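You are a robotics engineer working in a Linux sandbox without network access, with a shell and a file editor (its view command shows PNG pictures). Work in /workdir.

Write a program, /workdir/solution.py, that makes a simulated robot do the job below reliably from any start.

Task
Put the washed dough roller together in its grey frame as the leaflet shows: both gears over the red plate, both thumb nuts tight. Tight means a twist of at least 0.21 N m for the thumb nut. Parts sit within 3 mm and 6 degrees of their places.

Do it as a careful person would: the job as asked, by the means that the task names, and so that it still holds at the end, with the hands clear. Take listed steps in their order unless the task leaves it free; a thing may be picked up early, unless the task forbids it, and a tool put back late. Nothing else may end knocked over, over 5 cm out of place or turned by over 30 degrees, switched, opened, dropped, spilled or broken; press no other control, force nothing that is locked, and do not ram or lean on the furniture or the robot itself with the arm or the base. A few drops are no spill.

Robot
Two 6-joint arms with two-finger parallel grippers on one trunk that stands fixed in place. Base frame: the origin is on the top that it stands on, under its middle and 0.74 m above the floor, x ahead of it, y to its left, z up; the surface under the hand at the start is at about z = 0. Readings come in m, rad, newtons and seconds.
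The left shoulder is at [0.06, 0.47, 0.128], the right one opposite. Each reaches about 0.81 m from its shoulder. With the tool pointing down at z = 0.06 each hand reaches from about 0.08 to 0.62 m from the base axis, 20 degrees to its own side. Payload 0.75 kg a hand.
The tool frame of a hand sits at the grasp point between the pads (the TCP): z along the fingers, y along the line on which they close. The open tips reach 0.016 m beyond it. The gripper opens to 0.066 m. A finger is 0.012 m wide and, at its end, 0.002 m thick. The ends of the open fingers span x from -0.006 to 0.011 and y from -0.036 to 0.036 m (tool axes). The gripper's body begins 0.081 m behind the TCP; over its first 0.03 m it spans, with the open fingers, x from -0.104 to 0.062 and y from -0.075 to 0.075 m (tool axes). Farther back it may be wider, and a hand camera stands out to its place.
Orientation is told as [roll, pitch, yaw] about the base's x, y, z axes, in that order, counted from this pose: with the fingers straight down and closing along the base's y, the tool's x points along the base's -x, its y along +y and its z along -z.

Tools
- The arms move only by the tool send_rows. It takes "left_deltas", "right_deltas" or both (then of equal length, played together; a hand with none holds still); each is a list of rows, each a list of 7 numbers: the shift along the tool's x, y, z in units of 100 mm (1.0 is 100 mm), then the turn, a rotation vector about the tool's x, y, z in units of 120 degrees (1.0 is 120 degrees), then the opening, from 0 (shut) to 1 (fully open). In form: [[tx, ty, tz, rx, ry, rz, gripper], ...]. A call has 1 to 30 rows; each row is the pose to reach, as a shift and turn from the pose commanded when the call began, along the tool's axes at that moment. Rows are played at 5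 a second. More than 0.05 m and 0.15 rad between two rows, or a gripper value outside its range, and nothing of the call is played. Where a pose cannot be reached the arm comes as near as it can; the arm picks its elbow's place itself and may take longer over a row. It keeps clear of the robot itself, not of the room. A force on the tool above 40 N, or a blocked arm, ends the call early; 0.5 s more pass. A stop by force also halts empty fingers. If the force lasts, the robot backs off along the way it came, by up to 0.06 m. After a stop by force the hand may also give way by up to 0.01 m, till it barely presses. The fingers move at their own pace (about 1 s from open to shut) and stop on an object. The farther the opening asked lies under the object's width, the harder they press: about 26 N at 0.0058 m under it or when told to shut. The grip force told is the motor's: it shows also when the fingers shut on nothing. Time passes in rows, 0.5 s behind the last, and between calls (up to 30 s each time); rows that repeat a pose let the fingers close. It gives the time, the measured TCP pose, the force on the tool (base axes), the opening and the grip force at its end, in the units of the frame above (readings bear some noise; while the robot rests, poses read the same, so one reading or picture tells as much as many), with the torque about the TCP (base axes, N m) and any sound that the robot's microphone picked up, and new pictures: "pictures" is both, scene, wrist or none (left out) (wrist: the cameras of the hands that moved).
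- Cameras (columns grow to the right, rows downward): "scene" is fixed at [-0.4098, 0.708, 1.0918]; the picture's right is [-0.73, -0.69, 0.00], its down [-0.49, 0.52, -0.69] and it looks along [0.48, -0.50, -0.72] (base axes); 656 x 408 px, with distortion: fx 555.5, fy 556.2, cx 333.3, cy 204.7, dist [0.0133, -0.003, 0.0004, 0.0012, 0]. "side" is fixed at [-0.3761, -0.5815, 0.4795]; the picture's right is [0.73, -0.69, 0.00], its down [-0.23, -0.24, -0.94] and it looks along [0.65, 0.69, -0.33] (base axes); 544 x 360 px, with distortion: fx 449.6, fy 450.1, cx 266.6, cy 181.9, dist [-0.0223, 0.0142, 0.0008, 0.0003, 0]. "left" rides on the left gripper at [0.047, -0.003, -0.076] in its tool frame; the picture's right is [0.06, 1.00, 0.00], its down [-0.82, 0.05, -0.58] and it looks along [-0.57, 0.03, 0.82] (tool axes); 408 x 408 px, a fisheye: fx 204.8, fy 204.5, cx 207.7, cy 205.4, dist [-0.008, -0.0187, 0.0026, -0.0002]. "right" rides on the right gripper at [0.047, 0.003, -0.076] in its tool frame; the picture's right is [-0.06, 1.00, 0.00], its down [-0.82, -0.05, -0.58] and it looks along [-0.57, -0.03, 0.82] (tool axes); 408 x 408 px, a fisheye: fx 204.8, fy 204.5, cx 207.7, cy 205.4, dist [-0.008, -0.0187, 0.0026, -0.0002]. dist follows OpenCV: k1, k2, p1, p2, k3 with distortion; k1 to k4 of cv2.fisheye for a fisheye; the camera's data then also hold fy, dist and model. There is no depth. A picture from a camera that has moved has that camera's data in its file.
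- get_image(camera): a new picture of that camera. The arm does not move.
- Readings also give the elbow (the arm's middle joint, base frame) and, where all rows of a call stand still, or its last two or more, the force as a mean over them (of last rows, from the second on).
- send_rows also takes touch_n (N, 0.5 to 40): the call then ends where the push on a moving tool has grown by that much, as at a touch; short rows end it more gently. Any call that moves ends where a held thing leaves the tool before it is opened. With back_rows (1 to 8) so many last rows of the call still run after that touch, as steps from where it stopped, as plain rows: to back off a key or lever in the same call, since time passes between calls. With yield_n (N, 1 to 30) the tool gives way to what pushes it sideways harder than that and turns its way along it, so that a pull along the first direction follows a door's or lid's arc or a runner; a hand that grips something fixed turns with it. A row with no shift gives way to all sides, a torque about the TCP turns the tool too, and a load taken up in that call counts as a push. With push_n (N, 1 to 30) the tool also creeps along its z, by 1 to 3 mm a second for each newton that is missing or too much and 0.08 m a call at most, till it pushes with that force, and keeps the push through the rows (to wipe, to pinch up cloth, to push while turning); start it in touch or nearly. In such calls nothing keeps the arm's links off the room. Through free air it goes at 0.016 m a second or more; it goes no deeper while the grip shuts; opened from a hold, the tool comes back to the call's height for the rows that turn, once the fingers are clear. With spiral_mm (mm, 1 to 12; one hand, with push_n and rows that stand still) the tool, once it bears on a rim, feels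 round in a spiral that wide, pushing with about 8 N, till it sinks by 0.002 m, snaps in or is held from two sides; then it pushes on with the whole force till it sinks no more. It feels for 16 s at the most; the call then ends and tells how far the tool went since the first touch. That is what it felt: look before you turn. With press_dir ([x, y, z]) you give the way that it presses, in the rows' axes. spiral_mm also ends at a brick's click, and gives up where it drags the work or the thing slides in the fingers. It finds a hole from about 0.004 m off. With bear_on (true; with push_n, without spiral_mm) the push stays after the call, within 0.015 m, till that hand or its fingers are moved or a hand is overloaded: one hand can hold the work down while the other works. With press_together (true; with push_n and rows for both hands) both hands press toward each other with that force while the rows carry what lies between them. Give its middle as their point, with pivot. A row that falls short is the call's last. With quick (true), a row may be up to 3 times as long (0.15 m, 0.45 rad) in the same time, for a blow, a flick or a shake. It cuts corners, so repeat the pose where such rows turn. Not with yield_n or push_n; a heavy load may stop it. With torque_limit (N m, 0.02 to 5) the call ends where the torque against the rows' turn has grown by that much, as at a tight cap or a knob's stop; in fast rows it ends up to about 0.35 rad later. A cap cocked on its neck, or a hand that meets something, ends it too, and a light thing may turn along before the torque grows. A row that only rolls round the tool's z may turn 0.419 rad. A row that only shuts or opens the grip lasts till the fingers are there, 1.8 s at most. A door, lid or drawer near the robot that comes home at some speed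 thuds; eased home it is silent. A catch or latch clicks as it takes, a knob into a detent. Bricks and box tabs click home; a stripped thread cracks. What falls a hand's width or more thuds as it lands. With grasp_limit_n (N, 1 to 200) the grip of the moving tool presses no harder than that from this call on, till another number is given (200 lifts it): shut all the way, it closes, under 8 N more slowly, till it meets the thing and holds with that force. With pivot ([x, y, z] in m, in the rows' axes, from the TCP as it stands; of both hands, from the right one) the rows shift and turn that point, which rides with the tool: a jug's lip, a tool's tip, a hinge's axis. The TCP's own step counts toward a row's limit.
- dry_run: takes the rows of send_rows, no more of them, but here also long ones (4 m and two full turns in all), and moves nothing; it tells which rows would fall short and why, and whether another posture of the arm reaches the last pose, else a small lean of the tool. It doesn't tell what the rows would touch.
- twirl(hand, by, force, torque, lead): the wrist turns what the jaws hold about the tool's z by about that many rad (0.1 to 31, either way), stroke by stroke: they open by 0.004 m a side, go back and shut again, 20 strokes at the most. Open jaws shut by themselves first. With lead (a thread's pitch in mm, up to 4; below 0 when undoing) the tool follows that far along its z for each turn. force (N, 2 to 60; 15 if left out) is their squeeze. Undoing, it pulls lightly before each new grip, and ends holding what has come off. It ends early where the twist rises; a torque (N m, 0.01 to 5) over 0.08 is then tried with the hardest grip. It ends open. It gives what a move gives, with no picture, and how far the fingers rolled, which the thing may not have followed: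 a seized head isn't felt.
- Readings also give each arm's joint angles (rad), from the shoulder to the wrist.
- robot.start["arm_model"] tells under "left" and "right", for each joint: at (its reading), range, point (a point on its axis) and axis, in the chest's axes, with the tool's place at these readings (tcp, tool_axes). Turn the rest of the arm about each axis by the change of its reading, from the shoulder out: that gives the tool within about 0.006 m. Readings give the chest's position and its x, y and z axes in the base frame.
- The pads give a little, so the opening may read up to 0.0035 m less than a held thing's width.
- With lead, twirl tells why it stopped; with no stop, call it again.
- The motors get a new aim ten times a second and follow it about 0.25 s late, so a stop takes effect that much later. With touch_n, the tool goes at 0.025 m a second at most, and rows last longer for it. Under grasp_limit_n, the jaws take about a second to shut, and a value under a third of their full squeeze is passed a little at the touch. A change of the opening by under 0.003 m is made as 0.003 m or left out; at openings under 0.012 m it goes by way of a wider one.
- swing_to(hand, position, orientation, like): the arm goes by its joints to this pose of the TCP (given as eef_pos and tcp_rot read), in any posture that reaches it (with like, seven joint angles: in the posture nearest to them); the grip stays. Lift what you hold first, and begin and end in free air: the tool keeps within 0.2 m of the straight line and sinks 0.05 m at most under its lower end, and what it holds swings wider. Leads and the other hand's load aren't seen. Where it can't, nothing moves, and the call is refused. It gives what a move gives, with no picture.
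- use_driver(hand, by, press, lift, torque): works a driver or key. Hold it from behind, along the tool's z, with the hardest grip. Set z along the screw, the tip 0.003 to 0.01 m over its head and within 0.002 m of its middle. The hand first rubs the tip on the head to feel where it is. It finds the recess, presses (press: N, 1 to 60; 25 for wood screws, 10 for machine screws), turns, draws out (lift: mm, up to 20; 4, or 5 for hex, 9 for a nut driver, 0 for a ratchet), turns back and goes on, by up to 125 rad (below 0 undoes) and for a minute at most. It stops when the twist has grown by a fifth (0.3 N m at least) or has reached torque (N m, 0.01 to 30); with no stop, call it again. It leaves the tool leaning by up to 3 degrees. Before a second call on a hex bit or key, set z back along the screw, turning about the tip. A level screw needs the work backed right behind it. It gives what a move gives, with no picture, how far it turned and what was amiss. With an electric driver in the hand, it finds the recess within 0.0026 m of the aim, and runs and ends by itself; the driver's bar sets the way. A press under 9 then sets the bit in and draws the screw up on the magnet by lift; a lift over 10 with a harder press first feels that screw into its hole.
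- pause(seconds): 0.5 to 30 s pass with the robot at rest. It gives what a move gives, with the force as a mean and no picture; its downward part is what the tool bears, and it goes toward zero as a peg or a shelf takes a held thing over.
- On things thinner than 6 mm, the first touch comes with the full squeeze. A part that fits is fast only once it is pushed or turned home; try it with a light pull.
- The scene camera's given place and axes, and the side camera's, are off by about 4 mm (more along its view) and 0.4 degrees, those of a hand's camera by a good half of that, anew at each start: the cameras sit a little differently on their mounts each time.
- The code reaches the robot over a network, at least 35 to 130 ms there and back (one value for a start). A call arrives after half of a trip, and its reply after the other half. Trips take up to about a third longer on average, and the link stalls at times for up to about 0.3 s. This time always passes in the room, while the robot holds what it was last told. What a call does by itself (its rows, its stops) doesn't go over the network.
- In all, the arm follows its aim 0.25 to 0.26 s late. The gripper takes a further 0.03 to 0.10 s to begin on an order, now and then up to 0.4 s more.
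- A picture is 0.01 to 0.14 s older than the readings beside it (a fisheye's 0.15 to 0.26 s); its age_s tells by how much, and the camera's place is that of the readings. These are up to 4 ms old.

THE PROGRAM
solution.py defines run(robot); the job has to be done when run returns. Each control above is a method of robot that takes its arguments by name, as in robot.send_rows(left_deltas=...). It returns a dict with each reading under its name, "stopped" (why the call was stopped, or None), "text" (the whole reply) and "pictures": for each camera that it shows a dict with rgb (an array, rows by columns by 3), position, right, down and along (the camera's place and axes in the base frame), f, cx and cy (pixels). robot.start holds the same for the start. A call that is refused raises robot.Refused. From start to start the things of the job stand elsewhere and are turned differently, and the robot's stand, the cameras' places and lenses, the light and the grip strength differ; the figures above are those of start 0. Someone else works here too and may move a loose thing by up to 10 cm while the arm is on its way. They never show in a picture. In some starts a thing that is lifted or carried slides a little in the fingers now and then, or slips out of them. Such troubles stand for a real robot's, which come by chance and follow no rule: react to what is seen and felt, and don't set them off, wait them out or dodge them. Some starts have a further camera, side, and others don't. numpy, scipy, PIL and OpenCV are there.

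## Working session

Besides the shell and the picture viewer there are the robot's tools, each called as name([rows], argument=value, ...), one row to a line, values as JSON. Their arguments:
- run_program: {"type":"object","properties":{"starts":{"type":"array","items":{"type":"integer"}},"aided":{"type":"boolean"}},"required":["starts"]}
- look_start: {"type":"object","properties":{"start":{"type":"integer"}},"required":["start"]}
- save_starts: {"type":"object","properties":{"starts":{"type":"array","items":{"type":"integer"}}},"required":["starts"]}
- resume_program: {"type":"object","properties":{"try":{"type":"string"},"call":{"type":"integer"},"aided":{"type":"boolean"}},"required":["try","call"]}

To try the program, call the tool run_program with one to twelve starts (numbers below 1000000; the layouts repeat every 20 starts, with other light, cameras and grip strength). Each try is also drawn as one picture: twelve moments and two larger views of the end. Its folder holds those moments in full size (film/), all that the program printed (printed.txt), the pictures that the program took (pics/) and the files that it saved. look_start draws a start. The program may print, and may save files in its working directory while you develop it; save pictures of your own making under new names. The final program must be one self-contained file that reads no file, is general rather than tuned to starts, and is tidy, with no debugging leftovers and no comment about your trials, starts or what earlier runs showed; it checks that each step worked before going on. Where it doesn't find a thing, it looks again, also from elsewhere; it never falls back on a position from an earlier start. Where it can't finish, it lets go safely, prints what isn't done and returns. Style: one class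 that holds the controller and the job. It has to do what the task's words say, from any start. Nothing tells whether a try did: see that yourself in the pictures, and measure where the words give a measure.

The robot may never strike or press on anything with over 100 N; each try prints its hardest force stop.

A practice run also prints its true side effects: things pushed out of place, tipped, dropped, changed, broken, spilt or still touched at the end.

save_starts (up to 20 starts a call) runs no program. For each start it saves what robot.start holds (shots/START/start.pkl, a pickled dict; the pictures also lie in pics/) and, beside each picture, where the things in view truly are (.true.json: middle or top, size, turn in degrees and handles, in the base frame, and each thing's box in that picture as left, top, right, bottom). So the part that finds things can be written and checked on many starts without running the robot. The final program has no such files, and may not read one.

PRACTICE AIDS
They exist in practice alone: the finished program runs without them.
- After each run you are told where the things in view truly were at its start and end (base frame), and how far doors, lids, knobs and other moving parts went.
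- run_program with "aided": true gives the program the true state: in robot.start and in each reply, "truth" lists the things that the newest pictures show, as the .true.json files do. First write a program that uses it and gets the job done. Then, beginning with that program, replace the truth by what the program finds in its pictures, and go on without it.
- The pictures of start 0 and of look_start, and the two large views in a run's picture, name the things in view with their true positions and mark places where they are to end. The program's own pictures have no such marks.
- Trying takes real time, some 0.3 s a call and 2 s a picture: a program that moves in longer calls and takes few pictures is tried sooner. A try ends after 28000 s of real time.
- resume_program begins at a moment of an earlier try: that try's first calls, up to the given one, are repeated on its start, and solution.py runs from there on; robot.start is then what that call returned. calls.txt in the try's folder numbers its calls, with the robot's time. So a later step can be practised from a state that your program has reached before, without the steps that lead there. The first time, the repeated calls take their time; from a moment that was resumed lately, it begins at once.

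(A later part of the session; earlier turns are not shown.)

run_program(starts=[184,185,186,187,188,189,190,191,192,193,194,195])

```text
start 184: the program ran to its end; ended at 1178 s after 699 calls; force stops 0; side effects: none; picture: runs/043_start184/film.png
truly, at the start (base frame, m): lower bearing block middle [0.488, -0.216, 0.009], turned -167.0 degrees; lower bearing block middle [0.428, -0.063, 0.009], turned 136.0 degrees; middle bearing block middle [0.298, -0.106, 0.021], turned 111.0 degrees; middle bearing block middle [0.171, -0.063, 0.021], turned 45.0 degrees; upper bearing block middle [0.095, -0.135, 0.019], turned -59.0 degrees; upper bearing block middle [0.446, -0.156, 0.019], turned -102.0 degrees; handwheel roller middle [0.283, 0.366, 0.036], turned -90.0 degrees; plain roller middle [0.373, 0.375, 0.036], turned -90.0 degrees; dough chute middle [0.55, 0.451, 0.017], turned 69.0 degrees; dough chute middle [0.465, -0.323, 0.017], turned -117.0 degrees; bridge bar middle [0.452, 0.062, 0.006], turned -92.0 degrees; thumb nut middle [0.149, 0.242, 0.008], turned -83.0 degrees; thumb nut middle [0.564, -0.159, 0.008], turned -35.0 degrees; dough roller leaflet middle [0.631, 0.105, 0.133], turned -91.0 degrees; roller rest middle [0.327, 0.381, 0.02], turned -90.0 degrees
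truly, at the end (base frame, m): lower bearing block middle [0.32, 0.005, 0.039], turned 90.0 degrees; lower bearing block middle [0.32, 0.135, 0.039], turned -90.0 degrees; middle bearing block middle [0.32, 0.005, 0.069], turned 90.0 degrees; middle bearing block middle [0.32, 0.135, 0.069], turned -90.0 degrees; upper bearing block middle [0.32, 0.135, 0.108], turned 89.0 degrees; upper bearing block middle [0.32, 0.005, 0.108], turned -90.0 degrees; handwheel roller middle [0.321, 0.055, 0.048], turned -90.0 degrees; plain roller middle [0.32, 0.064, 0.089], turned -90.0 degrees; dough chute middle [0.373, 0.07, 0.063], turned -90.0 degrees; dough chute middle [0.267, 0.07, 0.063], turned 91.0 degrees; bridge bar middle [0.321, 0.069, 0.134], turned -90.0 degrees; thumb nut middle [0.293, 0.135, 0.148], turned 104.0 degrees; thumb nut middle [0.347, 0.005, 0.148], turned -46.0 degrees; roller rest middle [0.327, 0.381, 0.02], turned -90.0 degrees
The lower bearing block slipped out of the fingers.
Done. The thumb nuts took 0.36 and 0.29 N m.

start 185: the program ran to its end; ended at 1815 s after 967 calls; force stops 0; side effects: none; picture: runs/043_start185/film.png
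truly, at the start (base frame, m): lower bearing block middle [0.23, -0.327, 0.009], turned 158.0 degrees; lower bearing block middle [0.464, -0.49, 0.009], turned -113.0 degrees; middle bearing block middle [0.463, -0.402, 0.021], turned -66.0 degrees; middle bearing block middle [0.194, -0.188, 0.021], turned -125.0 degrees; upper bearing block middle [0.552, -0.362, 0.019], turned -59.0 degrees; upper bearing block middle [0.373, -0.405, 0.019], turned 140.0 degrees; handwheel roller middle [0.163, 0.159, 0.036], turned -89.0 degrees; plain roller middle [0.253, 0.168, 0.036], turned -89.0 degrees; dough chute middle [0.516, 0.232, 0.017], turned -38.0 degrees; dough chute middle [0.369, -0.302, 0.017], turned 163.0 degrees; bridge bar middle [0.461, -0.034, 0.006], turned -89.0 degrees; thumb nut middle [0.461, 0.139, 0.008], turned 4.0 degrees; thumb nut middle [0.133, -0.287, 0.008], turned -146.0 degrees; roller rest middle [0.207, 0.174, 0.02], turned -89.0 degrees
truly, at the end (base frame, m): lower bearing block middle [0.32, -0.015, 0.039], turned 90.0 degrees; lower bearing block middle [0.32, -0.145, 0.039], turned 90.0 degrees; middle bearing block middle [0.32, -0.145, 0.069], turned -90.0 degrees; middle bearing block middle [0.32, -0.015, 0.069], turned -90.0 degrees; upper bearing block middle [0.32, -0.145, 0.108], turned 90.0 degrees; upper bearing block middle [0.32, -0.015, 0.108], turned 90.0 degrees; handwheel roller middle [0.32, -0.094, 0.048], turned -90.0 degrees; plain roller middle [0.321, -0.087, 0.089], turned -90.0 degrees; dough chute middle [0.267, -0.08, 0.063], turned -90.0 degrees; dough chute middle [0.373, -0.08, 0.063], turned -90.0 degrees; bridge bar middle [0.321, -0.079, 0.134], turned -90.0 degrees; thumb nut middle [0.347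, -0.145, 0.148], turned -159.0 degrees; thumb nut middle [0.293, -0.015, 0.148], turned -121.0 degrees; roller rest middle [0.208, 0.174, 0.02], turned -89.0 degrees
The thumb nut slipped out of the fingers.
The thumb nut slipped out of the fingers.
Done. The thumb nuts took 0.32 and 0.30 N m.

start 186: the program ran to its end; ended at 1077 s after 667 calls; force stops 1, the hardest at 48 N; side effects: none; picture: runs/043_start186/film.png
truly, at the start (base frame, m): lower bearing block middle [0.545, -0.217, 0.009], turned -103.0 degrees; lower bearing block middle [0.429, -0.181, 0.009], turned -144.0 degrees; middle bearing block middle [0.29, -0.11, 0.021], turned 128.0 degrees; middle bearing block middle [0.16, 0.083, 0.021], turned -41.0 degrees; upper bearing block middle [0.214, -0.084, 0.019], turned 46.0 degrees; upper bearing block middle [0.55, -0.298, 0.019], turned 37.0 degrees; handwheel roller middle [0.269, 0.346, 0.036], turned -68.0 degrees; plain roller middle [0.349, 0.388, 0.036], turned -68.0 degrees; dough chute middle [0.522, 0.35, 0.017], turned 115.0 degrees; dough chute middle [0.277, -0.217, 0.017], turned 71.0 degrees; bridge bar middle [0.458, 0.164, 0.006], turned -102.0 degrees; thumb nut middle [0.504, 0.489, 0.008], turned 16.0 degrees; thumb nut middle [0.368, -0.214, 0.008], turned -148.0 degrees; roller rest middle [0.305, 0.376, 0.02], turned -68.0 degrees; dough roller leaflet middle [0.634, 0.07, 0.133], turned -90.0 degrees
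truly, at the end (base frame, m): lower bearing block middle [0.32, 0.005, 0.039], turned -90.0 degrees; lower bearing block middle [0.32, 0.135, 0.039], turned -90.0 degrees; middle bearing block middle [0.32, 0.005, 0.069], turned 90.0 degrees; middle bearing block middle [0.32, 0.135, 0.069], turned 90.0 degrees; upper bearing block middle [0.32, 0.135, 0.108], turned 90.0 degrees; upper bearing block middle [0.32, 0.005, 0.108], turned 90.0 degrees; handwheel roller middle [0.32, 0.055, 0.048], turned -90.0 degrees; plain roller middle [0.319, 0.063, 0.089], turned -90.0 degrees; dough chute middle [0.373, 0.07, 0.063], turned 90.0 degrees; dough chute middle [0.268, 0.07, 0.063], turned 90.0 degrees; bridge bar middle [0.319, 0.07, 0.134], turned 90.0 degrees; thumb nut middle [0.293, 0.135, 0.148], turned 0.0 degrees; thumb nut middle [0.347, 0.005, 0.148], turned -121.0 degrees; roller rest middle [0.306, 0.377, 0.02], turned -68.0 degrees
Done. The thumb nuts took 0.37 and 0.33 N m.

start 187: the program ran to its end; ended at 1088 s after 667 calls; force stops 0; side effects: none; picture: runs/043_start187/film.png
truly, at the start (base frame, m): lower bearing block middle [0.199, 0.103, 0.009], turned 121.0 degrees; lower bearing block middle [0.173, -0.054, 0.009], turned 27.0 degrees; middle bearing block middle [0.415, -0.209, 0.021], turned -71.0 degrees; middle bearing block middle [0.431, -0.352, 0.021], turned 172.0 degrees; upper bearing block middle [0.358, 0.147, 0.019], turned 25.0 degrees; upper bearing block middle [0.635, -0.249, 0.019], turned 36.0 degrees; handwheel roller middle [0.329, 0.341, 0.036], turned -126.0 degrees; plain roller middle [0.407, 0.295, 0.036], turned -126.0 degrees; dough chute middle [0.448, 0.14, 0.017], turned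 180.0 degrees; dough chute middle [0.318, -0.298, 0.017], turned -77.0 degrees; bridge bar middle [0.456, 0.018, 0.006], turned -87.0 degrees; thumb nut middle [0.58, 0.316, 0.008], turned 82.0 degrees; thumb nut middle [0.2, -0.141, 0.008], turned 66.0 degrees; dough roller leaflet middle [0.62, 0.026, 0.133], turned -90.0 degrees; roller rest middle [0.374, 0.327, 0.02], turned -126.0 degrees
truly, at the end (base frame, m): lower bearing block middle [0.32, 0.085, 0.039], turned -90.0 degrees; lower bearing block middle [0.32, -0.045, 0.039], turned -90.0 degrees; middle bearing block middle [0.32, 0.085, 0.069], turned 90.0 degrees; middle bearing block middle [0.32, -0.045, 0.069], turned -90.0 degrees; upper bearing block middle [0.32, 0.085, 0.108], turned 90.0 degrees; upper bearing block middle [0.32, -0.045, 0.108], turned -90.0 degrees; handwheel roller middle [0.32, 0.006, 0.048], turned -90.0 degrees; plain roller middle [0.32, 0.014, 0.089], turned -90.0 degrees; dough chute middle [0.373, 0.02, 0.063], turned 90.0 degrees; dough chute middle [0.267, 0.02, 0.063], turned 90.0 degrees; bridge bar middle [0.321, 0.021, 0.134], turned -90.0 degrees; thumb nut middle [0.293, 0.085, 0.148], turned 13.0 degrees; thumb nut middle [0.347, -0.045, 0.148], turned -130.0 degrees; roller rest middle [0.375, 0.326, 0.02], turned -126.0 degrees
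Done. The thumb nuts took 0.51 and 0.38 N m.

start 188: the program ran to its end; ended at 1111 s after 674 calls; force stops 0; side effects: none; picture: runs/043_start188/film.png
truly, at the start (base frame, m): lower bearing block middle [0.139, 0.046, 0.009], turned -167.0 degrees; lower bearing block middle [0.468, -0.159, 0.009], turned 42.0 degrees; middle bearing block middle [0.229, -0.169, 0.021], turned 134.0 degrees; middle bearing block middle [0.346, -0.26, 0.021], turned -160.0 degrees; upper bearing block middle [0.394, -0.096, 0.019], turned 97.0 degrees; upper bearing block middle [0.191, 0.017, 0.019], turned -179.0 degrees; handwheel roller middle [0.305, 0.352, 0.036], turned -72.0 degrees; plain roller middle [0.388, 0.388, 0.036], turned -72.0 degrees; dough chute middle [0.194, 0.219, 0.017], turned 94.0 degrees; dough chute middle [0.447, -0.301, 0.017], turned -177.0 degrees; bridge bar middle [0.466, 0.063, 0.006], turned -92.0 degrees; thumb nut middle [0.456, 0.243, 0.008], turned 27.0 degrees; thumb nut middle [0.348, -0.202, 0.008], turned 90.0 degrees; roller rest middle [0.343, 0.38, 0.02], turned -72.0 degrees; dough roller leaflet middle [0.628, 0.054, 0.133], turned -88.0 degrees
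truly, at the end (base frame, m): lower bearing block middle [0.32, 0.135, 0.039], turned 90.0 degrees; lower bearing block middle [0.32, 0.005, 0.039], turned 90.0 degrees; middle bearing block middle [0.32, 0.135, 0.069], turned 90.0 degrees; middle bearing block middle [0.32, 0.005, 0.069], turned -90.0 degrees; upper bearing block middle [0.32, 0.005, 0.108], turned -90.0 degrees; upper bearing block middle [0.32, 0.135, 0.108], turned -89.0 degrees; handwheel roller middle [0.32, 0.055, 0.048], turned -90.0 degrees; plain roller middle [0.321, 0.065, 0.089], turned -90.0 degrees; dough chute middle [0.373, 0.07, 0.063], turned -90.0 degrees; dough chute middle [0.267, 0.07, 0.063], turned -90.0 degrees; bridge bar middle [0.321, 0.07, 0.134], turned -90.0 degrees; thumb nut middle [0.293, 0.135, 0.148], turned 18.0 degrees; thumb nut middle [0.347, 0.005, 0.148], turned 0.0 degrees; roller rest middle [0.344, 0.38, 0.02], turned -72.0 degrees
Done. The thumb nuts took 0.39 and 0.29 N m.

start 189: the program ran to its end; ended at 1122 s after 693 calls; force stops 0; side effects: none; picture: runs/043_start189/film.png
truly, at the start (base frame, m): lower bearing block middle [0.119, -0.212, 0.009], turned 95.0 degrees; lower bearing block middle [0.299, -0.304, 0.009], turned 21.0 degrees; middle bearing block middle [0.223, -0.173, 0.021], turned 72.0 degrees; middle bearing block middle [0.146, -0.143, 0.021], turned -176.0 degrees; upper bearing block middle [0.36, -0.308, 0.019], turned 4.0 degrees; upper bearing block middle [0.228, -0.255, 0.019], turned -116.0 degrees; handwheel roller middle [0.202, 0.317, 0.036], turned -94.0 degrees; plain roller middle [0.292, 0.319, 0.036], turned -94.0 degrees; dough chute middle [0.392, 0.162, 0.017],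 turned -104.0 degrees; dough chute middle [0.374, -0.159, 0.017], turned -71.0 degrees; bridge bar middle [0.432, -0.012, 0.006], turned -90.0 degrees; thumb nut middle [0.037, 0.097, 0.008], turned 14.0 degrees; thumb nut middle [0.435, -0.342, 0.008], turned -102.0 degrees; roller rest middle [0.247, 0.328, 0.02], turned -94.0 degrees
truly, at the end (base frame, m): lower bearing block middle [0.27, 0.085, 0.039], turned 90.0 degrees; lower bearing block middle [0.27, -0.045, 0.039], turned 90.0 degrees; middle bearing block middle [0.27, -0.045, 0.069], turned -90.0 degrees; middle bearing block middle [0.27, 0.085, 0.069], turned 90.0 degrees; upper bearing block middle [0.27, -0.045, 0.108], turned -90.0 degrees; upper bearing block middle [0.27, 0.085, 0.108], turned 90.0 degrees; handwheel roller middle [0.27, 0.006, 0.048], turned -90.0 degrees; plain roller middle [0.27, 0.014, 0.089], turned -90.0 degrees; dough chute middle [0.217, 0.02, 0.063], turned -90.0 degrees; dough chute middle [0.323, 0.02, 0.063], turned -90.0 degrees; bridge bar middle [0.27, 0.019, 0.134], turned -90.0 degrees; thumb nut middle [0.243, 0.085, 0.148], turned -152.0 degrees; thumb nut middle [0.297, -0.045, 0.148], turned 105.0 degrees; roller rest middle [0.248, 0.328, 0.02], turned -94.0 degrees
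Done. The thumb nuts took 0.45 and 0.29 N m.

start 190: the program ran to its end; ended at 1176 s after 691 calls; force stops 0; side effects: none; picture: runs/043_start190/film.png
truly, at the start (base frame, m): lower bearing block middle [0.337, -0.301, 0.009], turned -164.0 degrees; lower bearing block middle [0.4, -0.471, 0.009], turned -160.0 degrees; middle bearing block middle [0.233, -0.293, 0.021], turned -39.0 degrees; middle bearing block middle [0.068, -0.192, 0.021], turned -66.0 degrees; upper bearing block middle [0.133, -0.164, 0.019], turned -7.0 degrees; upper bearing block middle [0.112, -0.036, 0.019], turned 26.0 degrees; handwheel roller middle [0.149, 0.138, 0.036], turned -89.0 degrees; plain roller middle [0.239, 0.148, 0.036], turned -89.0 degrees; dough chute middle [0.355, 0.185, 0.017], turned -64.0 degrees; dough chute middle [0.491, -0.442, 0.017], turned -65.0 degrees; bridge bar middle [0.419, -0.087, 0.006], turned -90.0 degrees; thumb nut middle [0.451, 0.276, 0.008], turned -143.0 degrees; thumb nut middle [0.063, -0.124, 0.008], turned -13.0 degrees
truly, at the end (base frame, m): lower bearing block middle [0.27, -0.015, 0.039], turned 90.0 degrees; lower bearing block middle [0.27, -0.145, 0.039], turned 90.0 degrees; middle bearing block middle [0.27, -0.145, 0.069], turned -90.0 degrees; middle bearing block middle [0.27, -0.015, 0.069], turned 90.0 degrees; upper bearing block middle [0.27, -0.145, 0.108], turned 90.0 degrees; upper bearing block middle [0.27, -0.015, 0.108], turned -90.0 degrees; handwheel roller middle [0.269, -0.094, 0.048], turned -90.0 degrees; plain roller middle [0.27, -0.087, 0.089], turned -90.0 degrees; dough chute middle [0.217, -0.08, 0.063], turned 90.0 degrees; dough chute middle [0.323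, -0.08, 0.063], turned -90.0 degrees; bridge bar middle [0.271, -0.08, 0.134], turned 90.0 degrees; thumb nut middle [0.243, -0.015, 0.148], turned -164.0 degrees; thumb nut middle [0.297, -0.145, 0.148], turned 151.0 degrees; roller rest middle [0.193, 0.153, 0.02], turned -89.0 degrees
The upper bearing block slipped out of the fingers.
Done. The thumb nuts took 0.39 and 0.36 N m.

start 191: the program ran to its end; ended at 1104 s after 687 calls; force stops 0; side effects: none; picture: runs/043_start191/film.png
truly, at the start (base frame, m): lower bearing block middle [0.335, -0.162, 0.009], turned 160.0 degrees; lower bearing block middle [0.207, -0.053, 0.009], turned -154.0 degrees; middle bearing block middle [0.308, -0.241, 0.021], turned -100.0 degrees; middle bearing block middle [0.138, 0.047, 0.021], turned -8.0 degrees; upper bearing block middle [0.25, -0.146, 0.019], turned -101.0 degrees; upper bearing block middle [0.454, -0.094, 0.019], turned 97.0 degrees; handwheel roller middle [0.213, 0.342, 0.036], turned -112.0 degrees; plain roller middle [0.3, 0.316, 0.036], turned -112.0 degrees; dough chute middle [0.408, 0.29, 0.017], turned 93.0 degrees; dough chute middle [0.559, -0.284, 0.017], turned 58.0 degrees; bridge bar middle [0.447, 0.064, 0.006], turned -101.0 degrees; thumb nut middle [0.496, 0.47, 0.008], turned -91.0 degrees; thumb nut middle [0.368, -0.229, 0.008], turned -90.0 degrees; roller rest middle [0.26, 0.339, 0.02], turned -112.0 degrees; dough roller leaflet middle [0.624, 0.115, 0.133], turned -92.0 degrees
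truly, at the end (base frame, m): lower bearing block middle [0.32, 0.005, 0.039], turned 90.0 degrees; lower bearing block middle [0.32, 0.135, 0.039], turned 90.0 degrees; middle bearing block middle [0.32, 0.005, 0.069], turned -90.0 degrees; middle bearing block middle [0.32, 0.135, 0.069], turned 90.0 degrees; upper bearing block middle [0.321, 0.135, 0.108], turned 90.0 degrees; upper bearing block middle [0.32, 0.005, 0.108], turned 90.0 degrees; handwheel roller middle [0.321, 0.055, 0.048], turned -90.0 degrees; plain roller middle [0.321, 0.064, 0.089], turned -90.0 degrees; dough chute middle [0.373, 0.07, 0.063], turned -90.0 degrees; dough chute middle [0.267, 0.07, 0.063], turned 91.0 degrees; bridge bar middle [0.32, 0.07, 0.134], turned -90.0 degrees; thumb nut middle [0.293, 0.135, 0.148], turned -93.0 degrees; thumb nut middle [0.347, 0.005, 0.148], turned -157.0 degrees; roller rest middle [0.258, 0.339, 0.02], turned -112.0 degrees
Done. The thumb nuts took 0.29 and 0.38 N m.

start 192: the program ran to its end; ended at 1142 s after 681 calls; force stops 0; side effects: none; picture: runs/043_start192/film.png
truly, at the start (base frame, m): lower bearing block middle [0.442, -0.262, 0.009], turned 43.0 degrees; lower bearing block middle [0.183, -0.155, 0.009], turned 110.0 degrees; middle bearing block middle [0.274, -0.097, 0.021], turned 25.0 degrees; middle bearing block middle [0.306, -0.174, 0.021], turned 124.0 degrees; upper bearing block middle [0.184, 0.094, 0.019], turned -17.0 degrees; upper bearing block middle [0.361, -0.109, 0.019], turned 36.0 degrees; handwheel roller middle [0.244, 0.323, 0.036], turned -56.0 degrees; plain roller middle [0.314, 0.38, 0.036], turned -56.0 degrees; dough chute middle [0.516, 0.423, 0.017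], turned -73.0 degrees; dough chute middle [0.541, -0.318, 0.017], turned -146.0 degrees; bridge bar middle [0.45, 0.276, 0.006], turned -88.0 degrees; thumb nut middle [0.429, 0.436, 0.008], turned 119.0 degrees; thumb nut middle [0.374, -0.185, 0.008], turned -154.0 degrees; dough roller leaflet middle [0.634, 0.07, 0.133], turned -90.0 degrees; roller rest middle [0.273, 0.359, 0.02], turned -56.0 degrees
truly, at the end (base frame, m): lower bearing block middle [0.32, 0.135, 0.039], turned -90.0 degrees; lower bearing block middle [0.32, 0.005, 0.039], turned 90.0 degrees; middle bearing block middle [0.32, 0.135, 0.069], turned -90.0 degrees; middle bearing block middle [0.32, 0.005, 0.069], turned -90.0 degrees; upper bearing block middle [0.32, 0.135, 0.108], turned -90.0 degrees; upper bearing block middle [0.32, 0.005, 0.108], turned -90.0 degrees; handwheel roller middle [0.32, 0.055, 0.048], turned -90.0 degrees; plain roller middle [0.321, 0.064, 0.089], turned -90.0 degrees; dough chute middle [0.373, 0.07, 0.063], turned 90.0 degrees; dough chute middle [0.267, 0.07, 0.063], turned -89.0 degrees; bridge bar middle [0.32, 0.07, 0.134], turned 90.0 degrees; thumb nut middle [0.293, 0.135, 0.148], turned 151.0 degrees; thumb nut middle [0.347, 0.005, 0.148], turned 126.0 degrees; roller rest middle [0.273, 0.36, 0.02], turned -56.0 degrees
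The lower bearing block slipped out of the fingers.
Done. The thumb nuts took 0.35 and 0.29 N m.

start 193: the program ran to its end; ended at 1149 s after 692 calls; force stops 0; side effects: none; picture: runs/043_start193/film.png
truly, at the start (base frame, m): lower bearing block middle [0.493, -0.146, 0.009], turned -61.0 degrees; lower bearing block middle [0.331, -0.14, 0.009], turned 125.0 degrees; middle bearing block middle [0.107, -0.228, 0.021], turned -46.0 degrees; middle bearing block middle [0.139, 0.03, 0.021], turned -151.0 degrees; upper bearing block middle [0.406, -0.151, 0.019], turned -33.0 degrees; upper bearing block middle [0.411, -0.227, 0.019], turned -47.0 degrees; handwheel roller middle [0.213, 0.277, 0.036], turned -114.0 degrees; plain roller middle [0.299, 0.248, 0.036], turned -114.0 degrees; dough chute middle [0.422, 0.191, 0.017], turned 88.0 degrees; dough chute middle [0.319, -0.309, 0.017], turned 119.0 degrees; bridge bar middle [0.451, 0.002, 0.006], turned -91.0 degrees; thumb nut middle [0.499, 0.367, 0.008], turned -127.0 degrees; thumb nut middle [0.552, -0.262, 0.008], turned 138.0 degrees; roller rest middle [0.26, 0.272, 0.02], turned -114.0 degrees; dough roller leaflet middle [0.634, 0.02, 0.133], turned -90.0 degrees
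truly, at the end (base frame, m): lower bearing block middle [0.32, -0.045, 0.039], turned -90.0 degrees; lower bearing block middle [0.32, 0.085, 0.039], turned -90.0 degrees; middle bearing block middle [0.32, -0.045, 0.069], turned -90.0 degrees; middle bearing block middle [0.32, 0.085, 0.069], turned -90.0 degrees; upper bearing block middle [0.32, -0.045, 0.108], turned 90.0 degrees; upper bearing block middle [0.32, 0.085, 0.108], turned -90.0 degrees; handwheel roller middle [0.32, 0.005, 0.048], turned -90.0 degrees; plain roller middle [0.32, 0.014, 0.089], turned -90.0 degrees; dough chute middle [0.373, 0.02, 0.063], turned 90.0 degrees; dough chute middle [0.267, 0.02, 0.063], turned -90.0 degrees; bridge bar middle [0.32, 0.02, 0.134], turned -90.0 degrees; thumb nut middle [0.293, 0.085, 0.148], turned -139.0 degrees; thumb nut middle [0.347, -0.045, 0.148], turned -64.0 degrees; roller rest middle [0.261, 0.272, 0.02], turned -114.0 degrees
Done. The thumb nuts took 0.35 and 0.32 N m.

start 194: the program ran to its end; ended at 1186 s after 721 calls; force stops 0; side effects: none; picture: runs/043_start194/film.png
truly, at the start (base frame, m): lower bearing block middle [0.384, -0.113, 0.009], turned 56.0 degrees; lower bearing block middle [0.153, -0.071, 0.009], turned -164.0 degrees; middle bearing block middle [0.259, -0.208, 0.021], turned 109.0 degrees; middle bearing block middle [0.259, -0.152, 0.021], turned -100.0 degrees; upper bearing block middle [0.466, -0.29, 0.019], turned 166.0 degrees; upper bearing block middle [0.318, -0.11, 0.019], turned 14.0 degrees; handwheel roller middle [0.204, 0.36, 0.036], turned -100.0 degrees; plain roller middle [0.294, 0.353, 0.036], turned -100.0 degrees; dough chute middle [0.42, 0.469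, 0.017], turned 14.0 degrees; dough chute middle [0.396, -0.196, 0.017], turned -169.0 degrees; bridge bar middle [0.479, -0.001, 0.006], turned -87.0 degrees; thumb nut middle [0.5, 0.31, 0.008], turned 105.0 degrees; thumb nut middle [0.538, -0.252, 0.008], turned 11.0 degrees; roller rest middle [0.25, 0.367, 0.02], turned -100.0 degrees; dough roller leaflet middle [0.634, 0.07, 0.133], turned -90.0 degrees
truly, at the end (base frame, m): lower bearing block middle [0.32, 0.005, 0.039], turned -90.0 degrees; lower bearing block middle [0.32, 0.135, 0.039], turned 90.0 degrees; middle bearing block middle [0.32, 0.005, 0.069], turned 90.0 degrees; middle bearing block middle [0.32, 0.135, 0.069], turned -90.0 degrees; upper bearing block middle [0.32, 0.005, 0.108], turned 90.0 degrees; upper bearing block middle [0.32, 0.135, 0.108], turned -90.0 degrees; handwheel roller middle [0.32, 0.055, 0.048], turned -90.0 degrees; plain roller middle [0.32, 0.064, 0.089], turned -90.0 degrees; dough chute middle [0.373, 0.07, 0.063], turned -90.0 degrees; dough chute middle [0.267, 0.07, 0.063], turned -90.0 degrees; bridge bar middle [0.32, 0.07, 0.134], turned -90.0 degrees; thumb nut middle [0.293, 0.135, 0.148], turned 108.0 degrees; thumb nut middle [0.347, 0.005, 0.148], turned -68.0 degrees; roller rest middle [0.25, 0.367, 0.02], turned -100.0 degrees
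Done. The thumb nuts took 0.38 and 0.31 N m.

start 195: the program ran to its end; ended at 1141 s after 677 calls; force stops 0; side effects: none; picture: runs/043_start195/film.png
truly, at the start (base frame, m): lower bearing block middle [0.536, -0.435, 0.009], turned -49.0 degrees; lower bearing block middle [0.186, -0.053, 0.009], turned 94.0 degrees; middle bearing block middle [0.39, 0.13, 0.021], turned -26.0 degrees; middle bearing block middle [0.361, -0.358, 0.021], turned -73.0 degrees; upper bearing block middle [0.552, -0.359, 0.019], turned -111.0 degrees; upper bearing block middle [0.238, -0.25, 0.019], turned 107.0 degrees; handwheel roller middle [0.174, 0.256, 0.036], turned -111.0 degrees; plain roller middle [0.262, 0.232, 0.036], turned -111.0 degrees; dough chute middle [0.402, 0.261, 0.017], turned -31.0 degrees; dough chute middle [0.474, -0.26, 0.017], turned 86.0 degrees; bridge bar middle [0.46, -0.042, 0.006], turned -86.0 degrees; thumb nut middle [0.586, 0.279, 0.008], turned 38.0 degrees; thumb nut middle [0.434, -0.356, 0.008], turned -133.0 degrees; roller rest middle [0.221, 0.253, 0.02], turned -111.0 degrees
truly, at the end (base frame, m): lower bearing block middle [0.32, -0.095, 0.039], turned -90.0 degrees; lower bearing block middle [0.32, 0.035, 0.039], turned -90.0 degrees; middle bearing block middle [0.32, 0.035, 0.069], turned -90.0 degrees; middle bearing block middle [0.32, -0.095, 0.069], turned -90.0 degrees; upper bearing block middle [0.32, -0.095, 0.108], turned 90.0 degrees; upper bearing block middle [0.32, 0.035, 0.108], turned -90.0 degrees; handwheel roller middle [0.32, -0.044, 0.048], turned -90.0 degrees; plain roller middle [0.319, -0.036, 0.089], turned -90.0 degrees; dough chute middle [0.267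, -0.03, 0.063], turned 90.0 degrees; dough chute middle [0.373, -0.03, 0.063], turned 90.0 degrees; bridge bar middle [0.321, -0.029, 0.134], turned -90.0 degrees; thumb nut middle [0.293, 0.035, 0.148], turned -29.0 degrees; thumb nut middle [0.347, -0.095, 0.148], turned 72.0 degrees; roller rest middle [0.22, 0.254, 0.02], turned -111.0 degrees
Done. The thumb nuts took 0.36 and 0.40 N m.
```

```bash
cd /workdir; cmp solution.py dev/solution_final_b.py && echo same; wc -l solution.py; ls runs | tail -15; ls runs/043_start186; cat runs/043_start186/printed.txt | head -40; grep -n -i -E "force|stop" runs/043_start186/calls.txt | head -20
```

```text
same
2274 solution.py
042_start165
042_start175
042_start178
043_start184
043_start185
043_start186
043_start187
043_start188
043_start189
043_start190
043_start191
043_start192
043_start193
043_start194
043_start195
calls.txt
film
film.png
pics
printed.txt
solution.py
Done. The thumb nuts took 0.37 and 0.33 N m.
```

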